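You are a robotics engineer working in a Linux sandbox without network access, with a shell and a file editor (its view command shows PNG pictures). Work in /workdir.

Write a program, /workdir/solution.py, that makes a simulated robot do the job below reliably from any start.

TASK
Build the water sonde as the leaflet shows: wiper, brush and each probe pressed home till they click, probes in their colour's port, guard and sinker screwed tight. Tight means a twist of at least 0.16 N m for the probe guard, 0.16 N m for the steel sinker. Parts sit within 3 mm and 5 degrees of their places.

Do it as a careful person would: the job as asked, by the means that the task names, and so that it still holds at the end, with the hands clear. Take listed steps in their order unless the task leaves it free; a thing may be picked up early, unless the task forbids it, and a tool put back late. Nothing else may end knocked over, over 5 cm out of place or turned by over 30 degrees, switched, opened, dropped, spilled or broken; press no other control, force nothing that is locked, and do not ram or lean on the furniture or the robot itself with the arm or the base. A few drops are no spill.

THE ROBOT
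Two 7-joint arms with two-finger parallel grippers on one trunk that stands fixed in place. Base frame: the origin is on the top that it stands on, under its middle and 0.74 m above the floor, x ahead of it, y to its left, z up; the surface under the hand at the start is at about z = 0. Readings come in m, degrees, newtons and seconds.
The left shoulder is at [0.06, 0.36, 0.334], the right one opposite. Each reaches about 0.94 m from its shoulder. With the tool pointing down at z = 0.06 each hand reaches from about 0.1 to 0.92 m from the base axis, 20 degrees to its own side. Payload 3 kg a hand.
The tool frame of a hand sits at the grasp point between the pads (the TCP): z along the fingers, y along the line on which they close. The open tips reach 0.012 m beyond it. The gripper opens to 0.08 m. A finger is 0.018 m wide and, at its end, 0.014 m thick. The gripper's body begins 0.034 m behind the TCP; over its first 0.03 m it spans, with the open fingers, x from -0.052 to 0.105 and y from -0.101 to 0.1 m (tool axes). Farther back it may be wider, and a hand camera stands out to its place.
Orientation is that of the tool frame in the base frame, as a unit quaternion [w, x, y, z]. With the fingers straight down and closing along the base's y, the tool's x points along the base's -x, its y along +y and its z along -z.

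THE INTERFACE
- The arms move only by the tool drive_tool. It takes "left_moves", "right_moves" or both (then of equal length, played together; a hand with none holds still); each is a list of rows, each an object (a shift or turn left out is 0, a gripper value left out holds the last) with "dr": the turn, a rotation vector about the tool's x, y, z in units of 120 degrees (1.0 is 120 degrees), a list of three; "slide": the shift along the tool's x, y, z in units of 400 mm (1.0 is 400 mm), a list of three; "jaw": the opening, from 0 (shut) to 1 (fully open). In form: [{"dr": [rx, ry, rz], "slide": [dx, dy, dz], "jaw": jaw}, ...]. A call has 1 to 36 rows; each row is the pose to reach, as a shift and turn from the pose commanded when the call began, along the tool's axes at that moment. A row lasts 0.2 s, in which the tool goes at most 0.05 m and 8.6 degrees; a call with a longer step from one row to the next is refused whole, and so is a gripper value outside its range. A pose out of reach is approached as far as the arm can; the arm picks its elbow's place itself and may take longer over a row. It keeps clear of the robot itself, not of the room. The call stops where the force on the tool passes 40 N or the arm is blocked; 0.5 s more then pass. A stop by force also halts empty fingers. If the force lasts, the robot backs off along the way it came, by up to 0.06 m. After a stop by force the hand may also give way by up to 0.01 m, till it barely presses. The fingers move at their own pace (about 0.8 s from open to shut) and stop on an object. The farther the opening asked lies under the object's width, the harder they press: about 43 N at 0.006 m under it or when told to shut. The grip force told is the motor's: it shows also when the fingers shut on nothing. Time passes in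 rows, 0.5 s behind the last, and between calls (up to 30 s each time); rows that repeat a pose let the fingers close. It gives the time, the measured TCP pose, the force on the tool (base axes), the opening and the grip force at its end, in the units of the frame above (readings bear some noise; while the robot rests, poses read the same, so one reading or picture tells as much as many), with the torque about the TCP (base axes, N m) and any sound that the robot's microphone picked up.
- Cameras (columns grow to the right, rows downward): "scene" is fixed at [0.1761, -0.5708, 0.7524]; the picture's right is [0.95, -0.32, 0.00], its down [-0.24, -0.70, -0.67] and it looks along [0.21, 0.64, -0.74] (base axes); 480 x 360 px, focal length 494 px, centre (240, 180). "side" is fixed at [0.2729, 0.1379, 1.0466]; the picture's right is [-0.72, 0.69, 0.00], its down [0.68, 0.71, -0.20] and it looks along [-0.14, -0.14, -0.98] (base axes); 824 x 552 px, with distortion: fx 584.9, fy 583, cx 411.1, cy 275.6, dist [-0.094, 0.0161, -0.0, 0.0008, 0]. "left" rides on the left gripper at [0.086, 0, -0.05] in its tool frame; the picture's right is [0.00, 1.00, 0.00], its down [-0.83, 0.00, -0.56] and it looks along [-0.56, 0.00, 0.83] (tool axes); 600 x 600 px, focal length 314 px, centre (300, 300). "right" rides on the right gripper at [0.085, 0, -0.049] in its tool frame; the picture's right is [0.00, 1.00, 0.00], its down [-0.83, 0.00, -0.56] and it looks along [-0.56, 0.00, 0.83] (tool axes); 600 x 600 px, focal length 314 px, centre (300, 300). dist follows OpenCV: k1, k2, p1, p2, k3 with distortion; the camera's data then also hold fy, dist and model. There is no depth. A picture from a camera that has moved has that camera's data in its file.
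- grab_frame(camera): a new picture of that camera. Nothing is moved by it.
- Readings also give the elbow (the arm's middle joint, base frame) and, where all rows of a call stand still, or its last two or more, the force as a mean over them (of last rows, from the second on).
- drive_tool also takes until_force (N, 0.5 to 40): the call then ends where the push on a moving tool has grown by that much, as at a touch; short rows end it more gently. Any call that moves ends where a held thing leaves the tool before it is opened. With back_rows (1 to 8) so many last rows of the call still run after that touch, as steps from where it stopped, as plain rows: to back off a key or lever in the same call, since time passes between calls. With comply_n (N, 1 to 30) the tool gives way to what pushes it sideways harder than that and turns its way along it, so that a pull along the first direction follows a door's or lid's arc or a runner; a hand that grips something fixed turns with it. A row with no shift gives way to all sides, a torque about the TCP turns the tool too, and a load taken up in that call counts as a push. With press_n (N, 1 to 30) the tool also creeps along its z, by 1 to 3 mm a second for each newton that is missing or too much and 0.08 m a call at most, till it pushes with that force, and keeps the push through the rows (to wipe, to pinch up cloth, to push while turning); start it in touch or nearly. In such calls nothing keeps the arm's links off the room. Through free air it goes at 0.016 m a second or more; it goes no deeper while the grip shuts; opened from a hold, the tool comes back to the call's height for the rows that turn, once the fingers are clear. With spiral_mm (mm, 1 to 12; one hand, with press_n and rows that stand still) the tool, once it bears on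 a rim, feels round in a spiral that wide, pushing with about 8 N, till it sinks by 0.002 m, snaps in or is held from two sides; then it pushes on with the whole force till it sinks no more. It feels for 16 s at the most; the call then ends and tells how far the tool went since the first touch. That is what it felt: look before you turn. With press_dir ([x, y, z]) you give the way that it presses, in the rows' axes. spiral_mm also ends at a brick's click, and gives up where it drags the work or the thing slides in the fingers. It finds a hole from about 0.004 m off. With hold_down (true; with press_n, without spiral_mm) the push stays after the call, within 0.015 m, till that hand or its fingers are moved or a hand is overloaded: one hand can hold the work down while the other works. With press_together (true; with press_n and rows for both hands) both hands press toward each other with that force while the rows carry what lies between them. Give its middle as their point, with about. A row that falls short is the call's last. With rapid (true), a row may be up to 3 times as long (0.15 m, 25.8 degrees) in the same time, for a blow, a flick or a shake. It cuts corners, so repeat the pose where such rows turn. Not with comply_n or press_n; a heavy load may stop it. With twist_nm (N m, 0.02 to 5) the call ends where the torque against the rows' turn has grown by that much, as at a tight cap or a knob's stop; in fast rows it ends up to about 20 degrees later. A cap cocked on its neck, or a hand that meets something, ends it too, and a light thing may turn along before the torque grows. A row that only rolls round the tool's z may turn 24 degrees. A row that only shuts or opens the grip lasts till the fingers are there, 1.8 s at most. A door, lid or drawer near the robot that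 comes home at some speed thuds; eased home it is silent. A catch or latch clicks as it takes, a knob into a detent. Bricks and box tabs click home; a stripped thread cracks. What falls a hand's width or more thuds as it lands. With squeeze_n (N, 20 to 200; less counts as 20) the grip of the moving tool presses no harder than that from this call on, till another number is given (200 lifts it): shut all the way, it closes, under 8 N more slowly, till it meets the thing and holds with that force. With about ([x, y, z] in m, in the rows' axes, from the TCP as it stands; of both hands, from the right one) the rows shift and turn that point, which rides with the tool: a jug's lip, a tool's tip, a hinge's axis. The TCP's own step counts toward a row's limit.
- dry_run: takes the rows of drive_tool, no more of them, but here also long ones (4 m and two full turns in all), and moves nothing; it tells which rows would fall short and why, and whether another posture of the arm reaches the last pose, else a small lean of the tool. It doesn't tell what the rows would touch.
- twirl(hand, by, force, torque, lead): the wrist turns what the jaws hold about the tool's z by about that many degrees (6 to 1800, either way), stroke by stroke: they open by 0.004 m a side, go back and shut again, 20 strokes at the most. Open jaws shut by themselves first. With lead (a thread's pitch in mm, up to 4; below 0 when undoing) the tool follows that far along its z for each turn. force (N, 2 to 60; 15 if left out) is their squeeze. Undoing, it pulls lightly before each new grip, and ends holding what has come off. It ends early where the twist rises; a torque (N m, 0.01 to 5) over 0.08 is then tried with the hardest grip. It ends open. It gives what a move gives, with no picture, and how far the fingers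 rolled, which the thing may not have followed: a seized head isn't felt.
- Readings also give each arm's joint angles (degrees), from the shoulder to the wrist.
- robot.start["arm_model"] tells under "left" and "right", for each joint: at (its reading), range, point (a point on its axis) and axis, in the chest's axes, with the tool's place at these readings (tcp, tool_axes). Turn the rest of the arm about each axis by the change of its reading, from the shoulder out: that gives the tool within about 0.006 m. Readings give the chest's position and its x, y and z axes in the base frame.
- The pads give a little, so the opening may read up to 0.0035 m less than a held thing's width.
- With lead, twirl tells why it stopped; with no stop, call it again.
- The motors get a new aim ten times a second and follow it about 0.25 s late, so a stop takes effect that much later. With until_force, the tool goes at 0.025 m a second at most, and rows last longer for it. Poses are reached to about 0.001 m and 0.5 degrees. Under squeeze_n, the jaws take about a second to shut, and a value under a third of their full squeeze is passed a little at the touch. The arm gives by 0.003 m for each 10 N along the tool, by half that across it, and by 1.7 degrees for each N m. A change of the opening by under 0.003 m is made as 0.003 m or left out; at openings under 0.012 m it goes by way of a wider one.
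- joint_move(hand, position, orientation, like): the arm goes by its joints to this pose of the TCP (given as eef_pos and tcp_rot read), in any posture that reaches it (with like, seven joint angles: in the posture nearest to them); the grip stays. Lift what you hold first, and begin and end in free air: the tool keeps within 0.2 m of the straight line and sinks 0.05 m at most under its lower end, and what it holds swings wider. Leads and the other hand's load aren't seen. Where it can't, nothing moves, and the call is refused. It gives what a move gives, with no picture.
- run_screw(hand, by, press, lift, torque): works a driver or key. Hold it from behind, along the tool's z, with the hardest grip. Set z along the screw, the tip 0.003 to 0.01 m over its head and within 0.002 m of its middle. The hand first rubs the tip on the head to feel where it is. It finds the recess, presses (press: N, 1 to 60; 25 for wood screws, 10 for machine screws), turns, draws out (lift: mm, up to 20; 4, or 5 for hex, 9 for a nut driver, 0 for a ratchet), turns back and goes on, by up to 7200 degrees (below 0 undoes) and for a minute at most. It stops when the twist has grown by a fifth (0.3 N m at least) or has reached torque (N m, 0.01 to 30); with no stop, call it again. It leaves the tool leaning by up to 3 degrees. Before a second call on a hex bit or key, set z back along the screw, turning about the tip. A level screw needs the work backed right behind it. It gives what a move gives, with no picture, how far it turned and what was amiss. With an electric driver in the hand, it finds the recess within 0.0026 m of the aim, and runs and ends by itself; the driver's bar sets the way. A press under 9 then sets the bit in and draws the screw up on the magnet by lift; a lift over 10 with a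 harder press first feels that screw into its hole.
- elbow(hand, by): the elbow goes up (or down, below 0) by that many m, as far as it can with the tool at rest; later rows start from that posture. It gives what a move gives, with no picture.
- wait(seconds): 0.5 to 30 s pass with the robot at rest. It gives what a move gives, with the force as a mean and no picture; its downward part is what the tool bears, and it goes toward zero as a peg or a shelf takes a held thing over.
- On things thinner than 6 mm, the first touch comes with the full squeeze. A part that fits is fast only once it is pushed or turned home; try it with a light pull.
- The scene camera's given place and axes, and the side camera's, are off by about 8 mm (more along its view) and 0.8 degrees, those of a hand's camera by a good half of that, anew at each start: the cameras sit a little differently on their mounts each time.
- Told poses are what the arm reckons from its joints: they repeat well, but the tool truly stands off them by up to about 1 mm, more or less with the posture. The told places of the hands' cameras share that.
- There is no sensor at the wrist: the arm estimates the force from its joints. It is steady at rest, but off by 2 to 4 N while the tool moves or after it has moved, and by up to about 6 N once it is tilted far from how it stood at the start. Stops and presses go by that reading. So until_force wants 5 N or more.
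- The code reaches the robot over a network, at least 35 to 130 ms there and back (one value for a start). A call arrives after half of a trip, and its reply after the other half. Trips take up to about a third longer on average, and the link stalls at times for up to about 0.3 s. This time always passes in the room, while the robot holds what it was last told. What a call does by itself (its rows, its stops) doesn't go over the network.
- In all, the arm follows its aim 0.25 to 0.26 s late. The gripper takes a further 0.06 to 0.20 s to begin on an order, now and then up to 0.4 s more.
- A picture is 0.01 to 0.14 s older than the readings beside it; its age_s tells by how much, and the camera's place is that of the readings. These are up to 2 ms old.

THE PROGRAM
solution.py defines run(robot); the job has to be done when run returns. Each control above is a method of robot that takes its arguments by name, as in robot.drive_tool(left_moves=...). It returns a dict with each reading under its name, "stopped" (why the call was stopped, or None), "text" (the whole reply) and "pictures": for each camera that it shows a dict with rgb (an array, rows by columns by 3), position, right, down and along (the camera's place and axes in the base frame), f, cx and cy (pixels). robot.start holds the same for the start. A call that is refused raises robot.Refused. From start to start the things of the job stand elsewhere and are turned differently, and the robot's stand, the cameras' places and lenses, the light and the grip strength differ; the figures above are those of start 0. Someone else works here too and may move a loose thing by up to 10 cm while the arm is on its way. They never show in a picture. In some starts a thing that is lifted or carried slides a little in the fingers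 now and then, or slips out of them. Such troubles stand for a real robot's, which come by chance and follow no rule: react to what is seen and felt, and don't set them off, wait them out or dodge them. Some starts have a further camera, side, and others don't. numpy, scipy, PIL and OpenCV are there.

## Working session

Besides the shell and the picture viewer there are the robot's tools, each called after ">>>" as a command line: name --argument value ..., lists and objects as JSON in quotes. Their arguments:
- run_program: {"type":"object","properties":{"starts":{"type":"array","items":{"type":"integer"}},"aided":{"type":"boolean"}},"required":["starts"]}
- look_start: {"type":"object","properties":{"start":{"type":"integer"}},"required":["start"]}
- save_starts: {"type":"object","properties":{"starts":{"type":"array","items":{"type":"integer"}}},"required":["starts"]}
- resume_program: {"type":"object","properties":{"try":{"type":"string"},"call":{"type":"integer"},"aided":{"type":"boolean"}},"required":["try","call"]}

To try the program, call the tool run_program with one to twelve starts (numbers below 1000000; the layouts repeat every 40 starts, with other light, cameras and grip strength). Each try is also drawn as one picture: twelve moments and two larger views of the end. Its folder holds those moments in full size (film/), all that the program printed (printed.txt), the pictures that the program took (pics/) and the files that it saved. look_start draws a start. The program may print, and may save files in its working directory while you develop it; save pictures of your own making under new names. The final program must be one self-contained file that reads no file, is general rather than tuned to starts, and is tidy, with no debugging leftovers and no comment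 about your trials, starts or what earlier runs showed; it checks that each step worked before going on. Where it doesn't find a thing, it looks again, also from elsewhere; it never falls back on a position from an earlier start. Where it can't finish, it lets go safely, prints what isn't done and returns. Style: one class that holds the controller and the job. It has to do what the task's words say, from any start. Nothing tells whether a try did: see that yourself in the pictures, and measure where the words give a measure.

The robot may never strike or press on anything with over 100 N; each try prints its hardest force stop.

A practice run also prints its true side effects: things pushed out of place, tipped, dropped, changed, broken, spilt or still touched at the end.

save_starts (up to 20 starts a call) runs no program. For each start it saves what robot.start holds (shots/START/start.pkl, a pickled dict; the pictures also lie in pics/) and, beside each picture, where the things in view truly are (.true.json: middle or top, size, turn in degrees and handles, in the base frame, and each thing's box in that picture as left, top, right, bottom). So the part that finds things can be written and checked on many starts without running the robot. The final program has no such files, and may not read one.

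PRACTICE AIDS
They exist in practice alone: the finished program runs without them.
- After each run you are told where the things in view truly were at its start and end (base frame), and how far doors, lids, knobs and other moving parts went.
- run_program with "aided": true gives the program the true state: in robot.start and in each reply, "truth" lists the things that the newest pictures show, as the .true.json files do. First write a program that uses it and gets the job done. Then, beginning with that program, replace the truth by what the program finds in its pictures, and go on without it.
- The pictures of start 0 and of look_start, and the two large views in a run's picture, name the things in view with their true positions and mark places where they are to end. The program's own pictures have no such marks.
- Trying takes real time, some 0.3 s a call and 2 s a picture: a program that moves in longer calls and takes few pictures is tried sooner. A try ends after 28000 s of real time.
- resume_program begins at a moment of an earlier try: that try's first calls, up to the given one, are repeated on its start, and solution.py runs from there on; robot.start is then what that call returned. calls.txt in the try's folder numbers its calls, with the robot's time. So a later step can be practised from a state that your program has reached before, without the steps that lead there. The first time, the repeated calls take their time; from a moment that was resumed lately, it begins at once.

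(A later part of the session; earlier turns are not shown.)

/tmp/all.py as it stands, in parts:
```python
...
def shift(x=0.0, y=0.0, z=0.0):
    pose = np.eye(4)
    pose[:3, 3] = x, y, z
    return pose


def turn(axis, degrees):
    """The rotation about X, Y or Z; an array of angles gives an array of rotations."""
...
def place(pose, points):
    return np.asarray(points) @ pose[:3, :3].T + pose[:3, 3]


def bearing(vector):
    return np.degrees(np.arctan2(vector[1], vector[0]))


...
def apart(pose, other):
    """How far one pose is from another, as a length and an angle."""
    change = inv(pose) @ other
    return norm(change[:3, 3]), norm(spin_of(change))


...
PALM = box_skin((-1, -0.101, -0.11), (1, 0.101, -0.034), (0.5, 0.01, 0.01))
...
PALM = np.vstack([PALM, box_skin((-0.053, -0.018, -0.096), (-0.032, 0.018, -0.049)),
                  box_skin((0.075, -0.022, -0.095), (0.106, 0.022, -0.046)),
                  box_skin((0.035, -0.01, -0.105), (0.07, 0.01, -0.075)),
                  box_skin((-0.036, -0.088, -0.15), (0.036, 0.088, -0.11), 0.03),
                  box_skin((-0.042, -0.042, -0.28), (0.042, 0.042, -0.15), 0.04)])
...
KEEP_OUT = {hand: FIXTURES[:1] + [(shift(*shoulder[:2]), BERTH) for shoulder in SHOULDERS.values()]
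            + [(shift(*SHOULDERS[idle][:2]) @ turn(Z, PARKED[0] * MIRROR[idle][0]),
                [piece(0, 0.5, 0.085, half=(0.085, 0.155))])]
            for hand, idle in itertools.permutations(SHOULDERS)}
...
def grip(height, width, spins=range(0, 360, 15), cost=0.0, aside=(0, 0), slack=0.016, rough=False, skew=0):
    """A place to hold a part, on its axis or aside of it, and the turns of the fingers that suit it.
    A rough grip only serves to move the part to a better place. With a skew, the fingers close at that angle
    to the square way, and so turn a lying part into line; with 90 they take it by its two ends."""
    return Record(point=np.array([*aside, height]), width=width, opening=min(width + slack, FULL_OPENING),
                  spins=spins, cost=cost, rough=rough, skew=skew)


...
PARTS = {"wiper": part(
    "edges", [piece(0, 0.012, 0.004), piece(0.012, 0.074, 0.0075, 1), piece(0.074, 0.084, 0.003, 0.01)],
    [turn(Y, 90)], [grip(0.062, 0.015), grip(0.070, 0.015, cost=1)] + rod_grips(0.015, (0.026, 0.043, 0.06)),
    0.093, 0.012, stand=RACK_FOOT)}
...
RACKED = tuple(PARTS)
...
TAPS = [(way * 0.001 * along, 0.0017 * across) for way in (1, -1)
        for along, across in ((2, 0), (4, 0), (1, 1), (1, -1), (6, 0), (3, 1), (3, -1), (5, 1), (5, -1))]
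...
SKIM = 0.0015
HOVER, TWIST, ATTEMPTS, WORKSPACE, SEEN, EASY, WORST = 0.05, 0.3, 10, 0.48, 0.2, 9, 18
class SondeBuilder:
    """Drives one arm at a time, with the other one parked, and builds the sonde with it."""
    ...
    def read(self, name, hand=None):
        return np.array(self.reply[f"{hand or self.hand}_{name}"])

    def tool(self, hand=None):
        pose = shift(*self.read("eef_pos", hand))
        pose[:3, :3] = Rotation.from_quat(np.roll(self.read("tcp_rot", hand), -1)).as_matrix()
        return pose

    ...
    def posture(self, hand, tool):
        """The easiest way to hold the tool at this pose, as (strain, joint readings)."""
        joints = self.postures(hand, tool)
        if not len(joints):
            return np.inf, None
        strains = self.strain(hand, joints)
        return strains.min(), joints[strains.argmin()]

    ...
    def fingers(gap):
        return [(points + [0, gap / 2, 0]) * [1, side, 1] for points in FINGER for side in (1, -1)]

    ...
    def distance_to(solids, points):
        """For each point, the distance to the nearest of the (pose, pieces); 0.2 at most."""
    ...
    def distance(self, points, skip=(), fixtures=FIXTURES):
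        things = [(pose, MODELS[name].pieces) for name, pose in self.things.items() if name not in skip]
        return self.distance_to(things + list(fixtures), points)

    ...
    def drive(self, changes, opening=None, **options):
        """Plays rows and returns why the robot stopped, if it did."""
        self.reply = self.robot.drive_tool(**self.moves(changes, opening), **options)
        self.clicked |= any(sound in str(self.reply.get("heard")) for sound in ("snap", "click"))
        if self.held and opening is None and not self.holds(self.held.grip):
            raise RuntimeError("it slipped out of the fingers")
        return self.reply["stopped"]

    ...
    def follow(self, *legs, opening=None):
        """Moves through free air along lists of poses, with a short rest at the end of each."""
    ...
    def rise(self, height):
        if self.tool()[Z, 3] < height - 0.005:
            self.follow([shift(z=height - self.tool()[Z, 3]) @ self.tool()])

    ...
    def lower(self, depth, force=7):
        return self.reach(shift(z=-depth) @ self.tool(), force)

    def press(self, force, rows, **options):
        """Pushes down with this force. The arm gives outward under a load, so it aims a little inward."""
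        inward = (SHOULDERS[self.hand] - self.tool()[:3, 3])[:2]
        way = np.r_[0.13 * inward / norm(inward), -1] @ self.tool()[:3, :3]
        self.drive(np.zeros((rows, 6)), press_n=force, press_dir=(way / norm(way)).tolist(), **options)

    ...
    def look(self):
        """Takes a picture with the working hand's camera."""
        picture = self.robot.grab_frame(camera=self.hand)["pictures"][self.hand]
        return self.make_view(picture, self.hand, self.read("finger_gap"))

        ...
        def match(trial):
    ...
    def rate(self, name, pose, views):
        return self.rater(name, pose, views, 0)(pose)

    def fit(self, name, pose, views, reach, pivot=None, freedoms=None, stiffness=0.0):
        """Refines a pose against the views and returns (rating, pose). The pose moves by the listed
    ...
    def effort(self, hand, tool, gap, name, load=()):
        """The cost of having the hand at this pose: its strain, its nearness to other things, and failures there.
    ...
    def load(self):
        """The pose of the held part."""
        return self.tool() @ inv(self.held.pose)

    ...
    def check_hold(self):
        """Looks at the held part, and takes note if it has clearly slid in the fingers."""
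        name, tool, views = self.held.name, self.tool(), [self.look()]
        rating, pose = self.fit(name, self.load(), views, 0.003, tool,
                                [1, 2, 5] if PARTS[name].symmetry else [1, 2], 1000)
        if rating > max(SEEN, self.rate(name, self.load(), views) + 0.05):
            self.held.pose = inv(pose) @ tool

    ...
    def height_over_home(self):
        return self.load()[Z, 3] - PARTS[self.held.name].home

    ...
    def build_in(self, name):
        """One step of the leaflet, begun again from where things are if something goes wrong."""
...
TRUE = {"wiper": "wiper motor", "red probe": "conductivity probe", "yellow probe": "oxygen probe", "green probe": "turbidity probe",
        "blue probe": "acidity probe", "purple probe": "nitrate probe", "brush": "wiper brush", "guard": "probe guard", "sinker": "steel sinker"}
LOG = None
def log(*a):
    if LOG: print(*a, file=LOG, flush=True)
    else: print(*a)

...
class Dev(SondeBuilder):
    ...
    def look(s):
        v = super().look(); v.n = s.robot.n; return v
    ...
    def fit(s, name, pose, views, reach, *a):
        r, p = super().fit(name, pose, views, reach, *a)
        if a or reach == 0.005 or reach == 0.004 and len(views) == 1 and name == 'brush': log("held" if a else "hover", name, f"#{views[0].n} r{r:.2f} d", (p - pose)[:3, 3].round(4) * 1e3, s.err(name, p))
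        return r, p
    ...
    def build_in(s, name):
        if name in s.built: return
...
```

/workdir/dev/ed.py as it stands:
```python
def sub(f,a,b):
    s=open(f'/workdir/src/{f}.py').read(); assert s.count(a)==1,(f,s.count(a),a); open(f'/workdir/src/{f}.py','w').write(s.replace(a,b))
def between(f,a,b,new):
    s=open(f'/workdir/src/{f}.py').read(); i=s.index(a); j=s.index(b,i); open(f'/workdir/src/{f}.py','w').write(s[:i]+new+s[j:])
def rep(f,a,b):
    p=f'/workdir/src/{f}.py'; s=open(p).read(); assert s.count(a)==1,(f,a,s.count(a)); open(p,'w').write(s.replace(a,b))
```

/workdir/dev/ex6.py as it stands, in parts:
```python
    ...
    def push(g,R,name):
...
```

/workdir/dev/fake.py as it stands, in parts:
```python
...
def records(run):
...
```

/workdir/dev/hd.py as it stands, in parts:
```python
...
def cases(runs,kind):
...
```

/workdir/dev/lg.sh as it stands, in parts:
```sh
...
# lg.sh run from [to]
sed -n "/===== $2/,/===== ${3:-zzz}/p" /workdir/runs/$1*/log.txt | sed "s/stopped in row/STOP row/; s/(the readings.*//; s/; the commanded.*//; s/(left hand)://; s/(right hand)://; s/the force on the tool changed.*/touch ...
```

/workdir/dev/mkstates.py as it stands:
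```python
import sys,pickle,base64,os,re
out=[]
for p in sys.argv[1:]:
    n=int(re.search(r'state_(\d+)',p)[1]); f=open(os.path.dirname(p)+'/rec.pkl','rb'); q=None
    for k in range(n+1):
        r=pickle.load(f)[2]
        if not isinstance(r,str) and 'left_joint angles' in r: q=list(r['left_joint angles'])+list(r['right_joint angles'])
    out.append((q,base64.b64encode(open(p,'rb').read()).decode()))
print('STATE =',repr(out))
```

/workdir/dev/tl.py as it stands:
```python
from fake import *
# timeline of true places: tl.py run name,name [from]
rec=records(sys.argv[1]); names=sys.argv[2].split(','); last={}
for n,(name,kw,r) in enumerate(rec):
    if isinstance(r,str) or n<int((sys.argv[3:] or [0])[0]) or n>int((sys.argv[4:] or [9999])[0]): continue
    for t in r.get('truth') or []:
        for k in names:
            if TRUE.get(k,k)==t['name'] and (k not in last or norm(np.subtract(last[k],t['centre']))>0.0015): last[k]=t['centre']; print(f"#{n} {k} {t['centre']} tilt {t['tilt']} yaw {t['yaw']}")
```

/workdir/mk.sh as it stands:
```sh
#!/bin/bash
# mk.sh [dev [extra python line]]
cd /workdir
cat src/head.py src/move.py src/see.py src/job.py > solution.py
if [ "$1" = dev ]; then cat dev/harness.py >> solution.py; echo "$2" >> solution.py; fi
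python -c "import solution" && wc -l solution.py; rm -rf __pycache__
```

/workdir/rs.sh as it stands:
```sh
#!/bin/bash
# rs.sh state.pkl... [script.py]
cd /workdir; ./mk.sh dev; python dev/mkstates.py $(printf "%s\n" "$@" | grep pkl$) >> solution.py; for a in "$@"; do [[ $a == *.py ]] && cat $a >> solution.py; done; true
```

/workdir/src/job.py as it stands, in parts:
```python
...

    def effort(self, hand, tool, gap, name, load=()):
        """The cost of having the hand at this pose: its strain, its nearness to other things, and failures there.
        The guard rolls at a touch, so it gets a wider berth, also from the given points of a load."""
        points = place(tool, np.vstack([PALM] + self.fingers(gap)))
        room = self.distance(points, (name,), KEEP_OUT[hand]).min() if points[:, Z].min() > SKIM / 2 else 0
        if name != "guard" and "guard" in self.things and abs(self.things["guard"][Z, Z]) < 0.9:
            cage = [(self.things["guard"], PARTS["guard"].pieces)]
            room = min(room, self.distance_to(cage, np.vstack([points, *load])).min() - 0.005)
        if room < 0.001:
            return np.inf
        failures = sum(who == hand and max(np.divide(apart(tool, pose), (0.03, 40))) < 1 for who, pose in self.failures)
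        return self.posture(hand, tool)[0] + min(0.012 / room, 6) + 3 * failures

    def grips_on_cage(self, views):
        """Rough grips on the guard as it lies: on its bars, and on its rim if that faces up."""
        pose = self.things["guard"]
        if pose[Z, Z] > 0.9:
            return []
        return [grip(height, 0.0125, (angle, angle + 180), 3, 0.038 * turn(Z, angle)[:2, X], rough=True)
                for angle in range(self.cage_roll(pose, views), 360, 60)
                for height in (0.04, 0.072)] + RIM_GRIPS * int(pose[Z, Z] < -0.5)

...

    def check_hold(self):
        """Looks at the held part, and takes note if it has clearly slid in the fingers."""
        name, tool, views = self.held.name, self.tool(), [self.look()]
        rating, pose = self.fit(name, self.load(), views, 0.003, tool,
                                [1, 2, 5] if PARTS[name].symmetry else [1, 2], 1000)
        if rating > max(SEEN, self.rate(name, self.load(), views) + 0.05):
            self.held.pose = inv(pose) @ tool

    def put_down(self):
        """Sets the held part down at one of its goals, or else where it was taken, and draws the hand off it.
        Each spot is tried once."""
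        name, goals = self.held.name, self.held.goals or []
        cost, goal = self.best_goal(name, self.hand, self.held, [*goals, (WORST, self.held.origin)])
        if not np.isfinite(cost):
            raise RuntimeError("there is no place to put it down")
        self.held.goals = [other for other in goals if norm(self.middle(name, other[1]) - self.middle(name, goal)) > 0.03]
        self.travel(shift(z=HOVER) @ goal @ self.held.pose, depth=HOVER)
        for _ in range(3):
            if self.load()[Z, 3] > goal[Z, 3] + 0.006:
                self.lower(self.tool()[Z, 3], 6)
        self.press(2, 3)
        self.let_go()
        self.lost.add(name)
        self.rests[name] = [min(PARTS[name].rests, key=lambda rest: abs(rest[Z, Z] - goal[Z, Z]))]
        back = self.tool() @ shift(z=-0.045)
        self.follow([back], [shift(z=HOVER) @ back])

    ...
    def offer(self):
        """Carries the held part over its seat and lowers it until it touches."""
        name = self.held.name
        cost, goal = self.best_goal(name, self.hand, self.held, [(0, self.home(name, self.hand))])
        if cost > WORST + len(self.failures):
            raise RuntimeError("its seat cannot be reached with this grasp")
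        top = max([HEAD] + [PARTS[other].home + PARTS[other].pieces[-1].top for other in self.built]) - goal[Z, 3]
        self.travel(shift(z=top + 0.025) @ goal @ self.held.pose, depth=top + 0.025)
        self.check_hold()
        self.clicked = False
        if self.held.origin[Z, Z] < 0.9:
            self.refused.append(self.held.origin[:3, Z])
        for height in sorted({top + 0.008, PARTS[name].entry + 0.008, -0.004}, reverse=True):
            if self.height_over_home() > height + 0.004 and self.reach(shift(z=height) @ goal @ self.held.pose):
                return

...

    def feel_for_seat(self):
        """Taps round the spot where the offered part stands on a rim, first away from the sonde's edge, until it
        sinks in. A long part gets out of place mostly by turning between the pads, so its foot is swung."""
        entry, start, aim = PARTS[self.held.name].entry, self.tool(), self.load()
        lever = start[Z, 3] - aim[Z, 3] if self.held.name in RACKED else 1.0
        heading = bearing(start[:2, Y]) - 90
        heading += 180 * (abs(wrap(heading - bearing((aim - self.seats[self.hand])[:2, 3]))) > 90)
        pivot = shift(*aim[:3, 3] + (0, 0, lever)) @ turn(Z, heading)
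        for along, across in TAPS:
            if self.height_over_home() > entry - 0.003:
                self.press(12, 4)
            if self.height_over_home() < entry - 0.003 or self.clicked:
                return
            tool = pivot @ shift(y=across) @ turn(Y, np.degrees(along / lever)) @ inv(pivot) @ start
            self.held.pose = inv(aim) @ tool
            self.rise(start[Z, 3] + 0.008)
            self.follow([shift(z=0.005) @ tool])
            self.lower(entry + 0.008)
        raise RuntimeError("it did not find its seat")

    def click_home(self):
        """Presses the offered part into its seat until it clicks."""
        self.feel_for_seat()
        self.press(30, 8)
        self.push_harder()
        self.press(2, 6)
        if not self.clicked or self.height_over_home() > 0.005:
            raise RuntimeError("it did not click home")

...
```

```bash
cd /workdir; cat > /tmp/a.py <<'E'
from fake import *
rec=records('042_start211'); last=None
for n,(name,kw,r) in enumerate(rec):
    if isinstance(r,str): continue
    for t in r.get('truth') or []:
        if t['name']=='leaflet' and t['centre'][1]<0.5 and (last is None or norm(np.subtract(last,t['centre']))>0.0015): last=t['centre']; print(n,t['centre'],t['yaw'])
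        if t['name']==TRUE['purple probe'] and 326<n<415 and name=='drive_tool' and 'press_n' in kw:
            b=SondeBuilder.__new__(SondeBuilder); b.reply=r; T=b.tool('right'); c=np.array(t['centre']); p=T[:3,3]; foot=p+(c-p)*0.056/0.019
            print(n,c,t['tilt'],p.round(4),'toolZ',T[:2,Z].round(3),'F',r['right_force'])
E
/tmp/py /tmp/a.py; grep -v "^  #" runs/042_start211/log.txt | tail -22 | grep -v "^find\|^held" | cut -c1-120
```

```text
0 [0.586, 0.112, 0.133] -87.0
328 [0.282 0.026 0.142] 6 [0.281  0.0287 0.1608] toolZ [ 0.032 -0.097] F [1.2, -1.9, 12.5]
332 [0.283 0.025 0.142] 9 [0.2821 0.0291 0.1607] toolZ [ 0.033 -0.131] F [-0.8, -0.1, 11.5]
336 [0.283 0.025 0.142] 11 [0.2819 0.0292 0.1604] toolZ [ 0.046 -0.169] F [0.5, -1.8, 11.4]
340 [0.281 0.025 0.142] 8 [0.2805 0.0282 0.1604] toolZ [ 0.032 -0.113] F [0.5, 1.1, 12.1]
344 [0.285 0.026 0.142] 8 [0.284  0.0291 0.1605] toolZ [ 0.031 -0.114] F [-1.3, 0.1, 13.4]
348 [0.283 0.024 0.142] 13 [0.282  0.029  0.1598] toolZ [ 0.058 -0.192] F [-1.3, 1.8, 12.1]
352 [0.282 0.024 0.142] 11 [0.2807 0.0287 0.1601] toolZ [ 0.046 -0.15 ] F [1.1, -2.0, 12.6]
356 [0.285 0.025 0.142] 11 [0.2839 0.0295 0.1599] toolZ [ 0.044 -0.146] F [0.0, -0.8, 11.1]
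360 [0.282 0.023 0.142] 14 [0.2799 0.0286 0.1594] toolZ [ 0.054 -0.184] F [-0.4, 0.0, 11.4]
364 [0.285 0.024 0.142] 13 [0.2833 0.0298 0.1592] toolZ [ 0.048 -0.177] F [-0.9, -1.2, 11.3]
368 [0.282 0.026 0.142] 7 [0.2813 0.0291 0.16  ] toolZ [ 0.025 -0.062] F [0.5, 1.0, 12.2]
372 [0.283 0.027 0.142] 5 [0.2826 0.0293 0.1599] toolZ [ 0.009 -0.024] F [0.5, 1.2, 10.1]
376 [0.281 0.025 0.142] 8 [0.2799 0.0288 0.1597] toolZ [ 0.022 -0.077] F [0.7, -1.3, 13.0]
380 [0.285 0.026 0.142] 9 [0.2841 0.0294 0.1596] toolZ [ 0.021 -0.084] F [0.6, 1.1, 10.3]
384 [0.283 0.027 0.142] 4 [0.2819 0.029  0.1596] toolZ [0.003 0.008] F [-0.3, 1.8, 10.3]
388 [0.281 0.025 0.142] 6 [0.2802 0.0283 0.1595] toolZ [ 0.012 -0.037] F [-0.6, 1.2, 11.5]
392 [0.285 0.026 0.142] 7 [0.2838 0.0289 0.1594] toolZ [ 0.021 -0.049] F [0.9, -2.3, 10.1]
396 [0.281 0.025 0.142] 5 [0.2805 0.0283 0.1591] toolZ [ 0.003 -0.012] F [-0.3, -2.0, 13.8]
400 [0.284 0.026 0.142] 6 [0.2835 0.0296 0.1592] toolZ [ 0.007 -0.01 ] F [-0.4, -1.2, 11.0]
404 [0.28  0.024 0.142] 11 [0.2783 0.0283 0.1586] toolZ [ 0.03  -0.096] F [-1.4, -0.8, 11.7]
408 [0.286 0.025 0.142] 11 [0.2849 0.0302 0.1586] toolZ [ 0.03  -0.099] F [-0.2, -0.1, 13.1]
477 [0.596, 0.11, 0.133] -89.0
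note brush [0.394  0.0149 0.2103] err[-9.2 10.7 210.1] yaw -32.0 true 112.0 tilt 2
note brush [ 0.3911 -0.0031  0.0069] err[-1.6 -3.4 -1.1] yaw 20.4 true 111.0 tilt 0
hover brush #628 r0.76 d [-2.   0.5  0. ] err[-3.6 -2.9 -1.1] yaw 20.2 true 111.0 tilt 0
note brush [ 0.4013  0.0016 -0.0009] err[0.9 -1.6 -1.2] yaw 110.8 true 111.0 tilt 0
note sinker [ 0.4849 -0.1941  0.    ] err[1.9 -1.1 0.0] yaw 0.0 true -15.0 tilt 0
plan brush 0 left tilt 0 w 0.068 skew 0 cost 7.8 0.5s
hover brush #639 r0.89 d [-0.   0.2  0. ] err[0.9 -1.4 -1.2] yaw 110.7 true 111.0 tilt 0
note brush [ 0.2897 -0.0004  0.1673] err[-1.3 -0.4 -0.9] yaw 90.2 true 90.0 tilt 1
hover brush #658 r0.81 d [ 2.4 -1.1  0. ] err[1.1 -1.5 -0.3] yaw 89.3 true 90.0 tilt 1
hover brush #666 r0.82 d [-2.1 -0.6  0. ] err[-0.0 -2.1 -0.3] yaw 90.3 true 91.0 tilt 0
```

```bash
cd /workdir; python - <<'E'
import glob,re
for f in sorted(glob.glob('runs/0[23][2358]_*/log.txt')):
    L=open(f).read().split('\n')
    for i,l in enumerate(L):
        m=re.match(r'held (.*) #(\d+) r([-\d.]+) d \[(.*?)\] (.*)',l)
        if m and L[i-1].startswith('  #') and 'until_force' in L[i+1]:
            d=[float(x) for x in m[4].split()]
            e=re.search(r'err\[(.*?)\]',l); e=[float(x) for x in e[1].split()] if e else [0]
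            if max(map(abs,d))>2.2 or max(map(abs,e))>2.8: print(f[5:17],l[:110])
E
grep -A14 "held brush" runs/032_start111/log.txt | sed 's/ q\[[^]]*\]//; s/stopped in row/STOP/; s/the force on the tool changed.*//' | cut -c1-130 | head -16; grep -A3 "hover purple probe #474" runs/042_start211/log.txt | cut -c1-150; /tmp/py tl.py 042_start211 "purple probe" 470 480
```

```text
022_start0/l held sinker #258 r0.26 d [-1.4  1.1  2.8] err[-0.8 3.0 2.9] yaw -125.6 true -47.0 tilt 0
022_start49/ held red probe #57 r0.77 d [-0.6  0.1  0.2] err[0.6 3.2 0.1] yaw -126.4 true 160.0 tilt 0
032_start100 held brush #209 r0.61 d [ 0.8  0.  -3.9] err[0.8 -0.6 -1.4] yaw -96.1 true 84.0 tilt 0
032_start111 held brush #184 r0.75 d [ 0.   0.6 -5. ] err[-0.7 0.4 -1.7] yaw 90.0 true -90.0 tilt 0
033_start114 held brush #178 r0.57 d [-0.5 -0.  -2.4] err[-0.9 -1.0 -1.4] yaw -89.6 true 90.0 tilt 0
033_start115 held guard #287 r0.54 d [ 0.7 -0.  -5.6] err[0.5 -0.0 -1.2] yaw 26.5 true 8.0 tilt 0
033_start116 held brush #185 r0.74 d [ 0.   0.5 -2.3] err[0.4 0.9 -0.3] yaw -89.8 true 90.0 tilt 0
038_start211 held guard #285 r0.35 d [-2.3 -0.3  1.8] err[-2.7 1.6 1.8] yaw 171.1 true 130.0 tilt 0
held brush #184 r0.75 d [ 0.   0.6 -5. ] err[-0.7 0.4 -1.7] yaw 90.0 true -90.0 tilt 0
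  #185 t319.1 r 4 {'until_force': 7} p[0.2907 -0.0003 0.2043] F[-1 -2 2] Tz0.13 g0.0671
  #186 t321.3 r 6 {'until_force': 7} p[0.2916 0.0004 0.1863] F[-1 -0 3] Tz0.10 g0.0671 STOP 6 (right hand): 
  #187 t323.5 r 8 {'press_n': 30} p[0.2912 0.0012 0.1851] F[-4 -6 31] Tz0.06 g0.0671 heard: snap
  #188 t325.4 r 6 {'press_n': 2} p[0.2908 0.0001 0.1853] F[-2 -0 1] Tz0.04 g0.0671
note brush [0.2901 0.0007 0.166 ] err[-0.8 0.7 -2.2] yaw 89.4 true -91.0 tilt 1
  #189 t326.4 r 1  p[0.2921 0.0003 0.1852] F[-0 -0 1] Tz0.04 g0.076
  #190 t327.4 r 2  p[0.2919 -0.0006 0.2353] F[0 -2 0] Tz0.04 g0.076
hover brush #191 r0.81 d [ 2.7 -0.4  0. ] err[1.9 0.4 -0.3] yaw 88.0 true -91.0 tilt 1
  #192 t328.9 r 1  p[0.2919 -0.0005 0.2350] F[0 -2 0] Tz0.03 g0.08
  #193 t330.9 r 7 {'until_force': 7} p[0.2931 0.0002 0.2073] F[1 -1 1] Tz0.04 g0.08
  #194 t332.5 r 5 {'until_force': 7} p[0.2934 0.0002 0.1884] F[1 -1 2] Tz0.04 g0.08
  #195 t334.3 r 1  p[0.2934 -0.0002 0.1883] F[2 -1 1] Tz0.06 g0.0671
  #196 t335.1 r 1 {'until_force': 7} p[0.2918 -0.0001 0.1883] F[4 -2 2] Tz0.04 g0.0671
  #197 t336.1 r 1  p[0.2918 -0.0003 0.1882] F[2 -1 1] Tz0.06 g0.08
hover purple probe #474 r0.91 d [-0.6 -0.1  0. ] err[0.4 -1.9 -0.1] yaw 67.7 true 159.0 tilt 90
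  #475 t1061.1 l 5 {'until_force': 8} p[0.4510 0.1522 0.0438] F[-0 1 1] Tz0.34 g0.049 q[15 20 9 147 -22 13 68]
  #476 t1063.2 l 8 {'until_force': 8} p[0.4517 0.1518 0.0142] F[0 1 2] Tz0.46 g0.049 q[19 25 5 145 -24 9 70]
  #477 t1064.4 l 1  p[0.4514 0.1520 0.0145] F[-0 0 3] Tz0.44 g0.013 q[18 25 5 145 -24 9 70]
#470 purple probe [0.456, 0.166, 0.007] tilt 90 yaw 159.0
#477 purple probe [0.465, 0.158, 0.011] tilt 80 yaw 96.0
#478 purple probe [0.466, 0.158, 0.06] tilt 81 yaw 97.0
#480 purple probe [0.554, -0.262, 0.101] tilt 83 yaw 34.0
```

```bash
cd /workdir; cat dev/hd.py | head -40
```

```text
from fake import *
import fake,re; fake.LOG=open('/dev/null','w')
def cases(runs,kind):
  for d in sorted(sum((glob.glob(f'/workdir/runs/{a}*') for a in runs),[])):
    run=d.split('/')[-1]; L=open(d+'/log.txt').read(); rec=records(run)
    for m in re.finditer(r'===== (.*?) after call (\d+)\n(.*?)(?======|\Z)',L,re.S):
        name=m[1]
        if kind not in name or 'RECOVER' in m[3]: continue
        h=re.findall(r'held .*? #(\d+) r',m[3])
        if not h: continue
        n=int(h[-1]); b=restored(f'{d}/state_{m[2]}.pkl'); b.hand=hand=rec[n][1]['camera']; b.reply=rec[n-1][2]; b.things.pop(name,None)
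        t=[t for t in rec[n][2]['truth'] if t['name']==TRUE[name]]
        if not t or t[0]['tilt']>1: continue
        v=b.make_view(decode(rec[n][2])['pictures'][hand],hand,b.read('finger_gap')); v.n=n
        yield run,name,b,v,shift(*t[0]['centre'])@shift(z=-PARTS[name].pieces[-1].top/2)
if __name__=='__main__':
  rng=np.random.default_rng(0); E=[]
  for run,name,b,v,true in cases(sys.argv[1].split(','),sys.argv[2]):
    T=b.tool(); fit=lambda *a: SondeBuilder.fit(b,*a)
    start=T@motion([rng.normal(0,.001),0,-rng.uniform(0,.004),0,np.radians(rng.choice([-6,6])),0])@inv(T)@true
    foot=shift(*start[:3,3])@shift(z=true[Z,3]-start[Z,3]); level=turn(Z,bearing(T[:2,Y])-90)
    r1,p1=fit(name,start,[v],0.004,T,[0,2,1,4]); r1,p1=fit(name,p1,[v],0.002,T,[0,2,1,4])
    s2=shift(z=true[Z,3]-start[Z,3])@start
    r2,p2=fit(name,s2,[v],0.006,foot@level,[0,1,4]); r2,p2=fit(name,p2,[v],0.002,shift(*p2[:3,3])@level,[0,1,4])
    e=[np.r_[(level[:3,:3].T@(p[:3,3]-true[:3,3]))*1e3,np.degrees(np.arcsin(level[:3,X]@p[:3,Z]))] for p in (p1,p2)]; E.append(np.r_[e[0],e[1],r1,r2,b.rate(name,start,[v]),b.rate(name,true,[v])])
  E=np.array(E); np.set_printoptions(precision=2); print(len(E)); print('mean',E.mean(0)); print('std ',E.std(0)); print('max ',np.abs(E).max(0))
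```

```bash
cd /workdir; cat > /tmp/a.py <<'E'
from hd import *
E=[]
for run,name,b,v,true in cases(['032','033','038'],'probe'):
    T=b.tool(); fit=lambda *a: SondeBuilder.fit(b,*a); row=[]
    for a in (-6,0,6):
        s=T@turn(Y,a)@inv(T)@true; s=shift(z=true[Z,3]-s[Z,3])@s
        r,p=fit(name,s,[v],0.003,T,[1,4]); row+=list((inv(T)[:3,:3]@(p-true)[:3,3])[:2]*1e3)
    E.append(row+[r]); 
E=np.array(E); np.set_printoptions(precision=2); print(len(E)); print('mean',E.mean(0)); print('std ',E.std(0)); print('max ',np.abs(E).max(0))
E
/tmp/py /tmp/a.py
```

```text
128
mean [-1.71  0.03 -1.61  0.04 -1.82  0.03  0.75]
std  [1.14 0.73 1.01 0.74 1.29 0.73 0.04]
max  [5.68 1.95 5.71 1.9  6.59 1.89 0.83]
```

```bash
cd /workdir; cat > /tmp/e.py <<'E'
from ed import *
between('head','TAPS = ','TILTS','''TAPS = [(0, 0)] + [(way * 0.001 * along, 0.0017 * across) for along, across in (
    (2, 0), (1, 1), (1, -1), (4, 0), (3, 1), (3, -1), (6, 0), (5, 1), (5, -1)) for way in (-1, 1)]
''')
between('job','    def feel_for_seat','    def click_home','''    def sinks_in(self):
        """Whether the offered part is in its seat, or goes in under a light push."""
        rim = PARTS[self.held.name].entry - 0.003
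        if self.height_over_home() > rim:
            self.press(12, 4)
        return self.height_over_home() < rim or self.clicked

    def feel_for_seat(self):
        """Looks how a part that stands on a rim sits in the fingers, then taps round until it sinks in.
        A long part gets out of place mostly by turning between the pads, so its foot is swung about the grip."""
        name, entry = self.held.name, PARTS[self.held.name].entry
        aim = shift(z=entry - self.height_over_home()) @ self.load()
        self.held.pose = inv(aim) @ self.tool()
        if name.endswith("probe"):
            self.check_hold([1, 4])
        start, likeliest = aim @ self.held.pose, self.held.pose
        lever = start[Z, 3] - aim[Z, 3] if name in RACKED else 1.0
        pivot = shift(*aim[:3, 3] + (0, 0, lever)) @ turn(Z, bearing(start[:2, Y]) - 90)
        for along, across in TAPS:
            tool = pivot @ shift(y=across) @ turn(Y, np.degrees(along / lever)) @ inv(pivot) @ start
            self.held.pose = inv(aim) @ tool
            self.rise(start[Z, 3] + 0.008)
            self.follow([shift(z=0.005) @ tool])
            self.lower(entry + 0.008)
            if self.sinks_in():
                return
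        self.held.pose = likeliest
        raise RuntimeError("it did not find its seat")

''')
rep('job','''        self.feel_for_seat()
''','''        if not self.sinks_in():
            self.feel_for_seat()
''')
rep('job','''self.height_over_home() > 0.005:
            raise RuntimeError("it did not click''','''self.height_over_home() > 0.008:
            raise RuntimeError("it did not click''')
between('job','    def check_hold','    def put_down','''    def check_hold(self, freedoms):
        """Looks at the held part, and takes note if it has clearly moved in these of the tool's freedoms."""
        name, tool, views = self.held.name, self.tool(), [self.look()]
        rating, pose = self.fit(name, self.load(), views, 0.003, tool, freedoms, 1000)
        if rating > max(SEEN, self.rate(name, self.load(), views) + 0.05):
            self.held.pose = inv(pose) @ tool

''')
rep('job','''        self.check_hold()
''','''        if name not in RACKED:
            self.check_hold([1, 2, 5] if PARTS[name].symmetry else [1, 2])
''')
between('job','    def effort(','    def grips_on_cage','''    def effort(self, hand, tool, gap, name, swung=()):
        """The cost of having the hand at this pose: its strain, failures there, and its nearness to other things,
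        also of points that it swings about. The lying guard rolls at a touch, so it gets a wider berth."""
        points = place(tool, np.vstack([PALM] + self.fingers(gap)))
        room = self.distance(points, (name,), KEEP_OUT[hand]).min() if points[:, Z].min() > SKIM / 2 else 0
        if name != "guard" and "guard" in self.things and self.things["guard"][Z, Z] < 0.9:
            cage = [(self.things["guard"], PARTS["guard"].pieces)]
            room = min(room, self.distance_to(cage, np.vstack([points, *swung])).min() - 0.005)
        if room < 0.001:
            return np.inf
        failures = sum(who == hand and max(np.divide(apart(tool, pose), (0.03, 40))) < 1 for who, pose in self.failures)
        brushes = sum(self.distance(corners, (name,)).min() < 0.002 for corners in swung)
        return self.posture(hand, tool)[0] + min(0.012 / room, 6) + 3 * failures + 5 * brushes

''')
E
/tmp/py /tmp/e.py; cat > /tmp/a.py <<'E'
from hd import *
E=[]
for run,name,b,v,true in cases(['033','038'],'probe'):
    T=b.tool(); fit=lambda *a: SondeBuilder.fit(b,*a); row=[]
    for a in (-6,-3,0,3,6):
        s=T@turn(Y,a)@inv(T)@true; s=shift(z=true[Z,3]-s[Z,3])@s
        r,p=fit(name,s,[v],0.003,T,[1,4],1000); p=p if r>b.rate(name,s,[v])+0.05 else s; row+=list((inv(T)[:3,:3]@(p-true)[:3,3])[:1]*1e3)
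    E.append(row+[r]); 
E=np.array(E); np.set_printoptions(precision=2); print(len(E)); print('mean',E.mean(0)); print('std ',E.std(0)); print('max ',np.abs(E).max(0))
E
/tmp/py /tmp/a.py
```

```text
79
mean [-4.69 -2.8  -0.04  2.27  3.64  0.73]
std  [1.92 0.52 0.22 1.43 2.97 0.04]
max  [6.76 3.38 1.57 3.38 6.01 0.82]
```

```bash
cd /workdir; cat > /tmp/e.py <<'E'
from ed import *
rep('job','''        self.held.pose = inv(aim) @ self.tool()
        if name.endswith("probe"):
            self.check_hold([1, 4])
        start, likeliest = aim @ self.held.pose, self.held.pose
''','''        rating, seen = self.fit(name, aim, [self.look()], 0.003, self.tool(), [1, 4])
        likeliest = inv(seen if rating > SEEN and name.endswith("probe") else aim) @ self.tool()
        start = aim @ likeliest
''')
between('job','    def check_hold','    def put_down','''    def check_hold(self):
        """Looks at the held part, and takes note if it has clearly slid in the fingers."""
        name, tool, views = self.held.name, self.tool(), [self.look()]
        freedoms = [1, 2, 5] if PARTS[name].symmetry else [1, 2]
        rating, pose = self.fit(name, self.load(), views, 0.003, tool, freedoms, 1000)
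        if rating > max(SEEN, self.rate(name, self.load(), views) + 0.05):
            self.held.pose = inv(pose) @ tool

''')
rep('job','''self.check_hold([1, 2, 5] if PARTS[name].symmetry else [1, 2])''','''self.check_hold()''')
E
/tmp/py /tmp/e.py; cat > /tmp/s3.py <<'E'
ERR={'wiper':(-5,0,0.002),'red probe':(5,0,0),'yellow probe':(-6,0,0.003),'green probe':(0,0.004,0),'blue probe':(-4,0.001,0.005),'purple probe':(7,0,0),'brush':(3,0.003,0)}
def SCRIPT(b):
    old=Dev.offer
    def spoiled(s):
        if s.held.name in ERR:
            a,x,z=ERR.pop(s.held.name); s.held.pose=s.held.pose@turn(Y,a)@shift(x,0,z)
        old(s)
    Dev.offer=spoiled
    for n in list(PARTS)[:7]: b.build_in(n)
E
./rs.sh runs/038_start211/state_53.pkl /tmp/s3.py
```

```text
1516 solution.py
```

>>> resume_program --try "038_start211" --call 53 --aided true

```text
start 211: the program ran to its end; ended at 419 s after 237 calls; force stops 0; side effects: none; picture: runs/043_start211/film.png
truly, at the start (base frame, m): wiper motor middle [0.335, 0.214, 0.052], turned -114.0 degrees; acidity probe middle [0.401, 0.239, 0.047], turned -114.0 degrees; conductivity probe middle [0.375, 0.305, 0.047], turned -114.0 degrees; oxygen probe middle [0.38, 0.193, 0.047], turned -114.0 degrees; turbidity probe middle [0.355, 0.259, 0.047], turned -114.0 degrees; nitrate probe middle [0.421, 0.285, 0.047], turned -114.0 degrees; wiper brush middle [0.44, 0.07, 0.008], turned -120.0 degrees; probe guard middle [0.216, -0.178, 0.043], turned 156.0 degrees; steel sinker middle [0.483, -0.193, 0.011], turned -15.0 degrees; leaflet middle [0.586, 0.112, 0.133], turned -87.0 degrees; extraction cartridge middle [0.295, 0.441, 0.047], turned -90.0 degrees; bleed knob middle [0.39, 0.46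, 0.01], turned -90.0 degrees; extraction cartridge middle [0.295, 0.487, 0.047], turned -90.0 degrees; probe block middle [0.378, 0.249, 0.011], turned -114.0 degrees; vacuum gauge middle [0.4, 0.55, 0.017], turned -90.0 degrees; extraction cartridge middle [0.295, 0.533, 0.047], turned -90.0 degrees
truly, at the end (base frame, m): wiper motor middle [0.291, 0.0, 0.135], turned -180.0 degrees; acidity probe middle [0.261, 0.0, 0.13], turned -10.0 degrees; conductivity probe middle [0.282, -0.027, 0.13], turned 26.0 degrees; oxygen probe middle [0.314, -0.017, 0.13], turned -35.0 degrees; turbidity probe middle [0.314, 0.018, 0.131], turned -53.0 degrees; nitrate probe middle [0.28, 0.028, 0.13], turned -35.0 degrees; wiper brush middle [0.291, 0.0, 0.176], turned -90.0 degrees; probe guard middle [0.216, -0.178, 0.043], turned 156.0 degrees; steel sinker middle [0.483, -0.193, 0.011], turned -15.0 degrees; leaflet middle [0.586, 0.112, 0.133], turned -87.0 degrees; probe block middle [0.378, 0.249, 0.011], turned -114.0 degrees; leaflet middle [0.604, 0.74, 0.133], turned -90.0 degrees
time 418.9
```

```bash
cd /workdir; awk '/=====/{if(n)print n, c; n=$0; c=0} /press_n.: 12/{c++} END{print n,c}' runs/043_start211/log.txt; grep "^held\|^note" runs/043_start211/log.txt | cut -c1-120; awk '/===== green/{f=1} /===== blue/{f=0} f' runs/043_start211/log.txt | tail -14 | sed 's/ q\[[^]]*\]//; s/stopped in row/STOP/; s/the force on the tool changed.*//' | cut -c1-130
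```

```text
===== wiper after call 0 9
===== red probe after call 52 9
===== yellow probe after call 102 2
===== green probe after call 128 1
===== blue probe after call 149 2
===== purple probe after call 172 2
===== brush after call 197 2
held wiper #13 r0.26 d [0.9 0.7 0. ] err[-1.4 -0.5 -0.0] yaw -71.7 true 175.0 tilt 5
note wiper [0.291  0.001  0.0923] err[0.0 0.6 -0.7] yaw -71.6 true 179.0 tilt 1
held red probe #66 r0.44 d [-0.4 -1.4 -0. ] err[-1.6 -3.1 -0.0] yaw 135.0 true 22.0 tilt 5
note red probe [ 0.282  -0.0266  0.0929] err[-0.3 -0.1 -0.1] yaw 135.0 true 26.0 tilt 2
held yellow probe #117 r0.67 d [-6.4  3.5  0.5] err[-1.0 0.8 0.1] yaw 81.3 true -34.0 tilt 6
note yellow probe [ 0.3141 -0.0163  0.0926] err[-0.1 0.5 -0.4] yaw 81.3 true -35.0 tilt 1
held green probe #142 r0.57 d [ 3.9  5.2 -0. ] err[-2.1 -1.4 -0.3] yaw 63.4 true -53.0 tilt 0
note green probe [0.3141 0.0176 0.0929] err[-1.0 -0.5 -0.1] yaw 63.4 true -53.0 tilt 4
held blue probe #164 r0.66 d [ 5.1 -1.2  0.4] err[1.2 0.4 0.2] yaw 99.4 true -13.0 tilt 4
note blue probe [0.261  0.0007 0.0931] err[-0.2 0.4 0.1] yaw 99.1 true -10.0 tilt 1
held purple probe #186 r0.34 d [ 3.8 -3.1  0.2] err[1.9 2.1 0.1] yaw 81.5 true -33.0 tilt 7
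note purple probe [0.2822 0.0298 0.0935] err[2.0 1.6 0.5] yaw 81.4 true -35.0 tilt 1
note brush [0.4397 0.0699 0.    ] err[-0.3 -0.1 -0.3] yaw 60.2 true -120.0 tilt 0
held brush #213 r0.75 d [-0.1  0.3 -2.8] err[2.5 -0.0 -3.0] yaw 91.6 true -90.0 tilt 3
held brush #217 r0.71 d [-4.3  0.3 -0.1] err[0.5 0.3 -0.6] yaw 90.0 true -91.0 tilt 3
note brush [0.2919 0.0005 0.1676] err[0.8 0.5 -0.6] yaw 90.1 true -91.0 tilt 2
  #137 t264.2 r 12  p[0.3172 0.0212 0.2604] F[-1 1 -0] Tz0.12 g0.0138
  #138 t265.8 r 5 {'until_force': 7} p[0.3157 0.0203 0.2411] F[1 1 1] Tz0.17 g0.0138
  #139 t270.0 r 18 {'until_force': 7} p[0.3163 0.0202 0.1700] F[-0 -1 0] Tz0.10 g0.0138
  #140 t271.6 r 7 {'until_force': 7} p[0.3163 0.0201 0.1614] F[-0 -0 0] Tz0.04 g0.0138 STOP 5 (right hand): 
  #141 t272.9 r 4 {'press_n': 12} p[0.3163 0.0203 0.1614] F[-1 -2 12] Tz-0.04 g0.0138
held green probe #142 r0.57 d [ 3.9  5.2 -0. ] err[-2.1 -1.4 -0.3] yaw 63.4 true -53.0 tilt 0
  #143 t273.9 r 1  p[0.3155 0.0198 0.1639] F[1 -1 -0] Tz0.04 g0.0138
  #144 t274.7 r 1  p[0.3170 0.0197 0.1679] F[-1 -0 0] Tz0.16 g0.0138
  #145 t276.5 r 5 {'until_force': 7} p[0.3172 0.0204 0.1540] F[0 1 0] Tz0.09 g0.0138 STOP 5 (right hand): 
  #146 t278.6 r 8 {'press_n': 30} p[0.3167 0.0201 0.1492] F[-5 -4 30] Tz0.13 g0.0138 heard: snap
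  #147 t280.4 r 6 {'press_n': 2} p[0.3168 0.0198 0.1493] F[-0 4 2] Tz0.15 g0.0138
note green probe [0.3141 0.0176 0.0929] err[-1.0 -0.5 -0.1] yaw 63.4 true -53.0 tilt 4
  #148 t281.9 r 1  p[0.3168 0.0197 0.1482] F[-0 1 2] Tz0.13 g0.0217
  #149 t282.9 r 2  p[0.3164 0.0190 0.1984] F[-1 1 1] Tz-0.01 g0.0217
```

```bash
cd /workdir; ls; wc -l src/*.py; cat mk.sh; cat rs.sh; ls runs | tail -20
```

```text
dev
mk.sh
mont.py
pics
rs.sh
runs
shots
solution.py
src
start0
tab.py
  227 src/head.py
  608 src/job.py
  262 src/move.py
  330 src/see.py
 1427 total
#!/bin/bash
# mk.sh [dev [extra python line]]
cd /workdir
cat src/head.py src/move.py src/see.py src/job.py > solution.py
if [ "$1" = dev ]; then cat dev/harness.py >> solution.py; echo "$2" >> solution.py; fi
python -c "import solution" && wc -l solution.py; rm -rf __pycache__
#!/bin/bash
# rs.sh state.pkl... [script.py]
cd /workdir; ./mk.sh dev; python dev/mkstates.py $(printf "%s\n" "$@" | grep pkl$) >> solution.py; for a in "$@"; do [[ $a == *.py ]] && cat $a >> solution.py; done; true
037_start201
037_start203
037_start204
037_start205
037_start206
037_start208
037_start209
037_start210
037_start211
037_start212
037_start213
038_start200
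038_start204
038_start211
038_start212
039_start204
040_start211
041_start211
042_start211
043_start211
```

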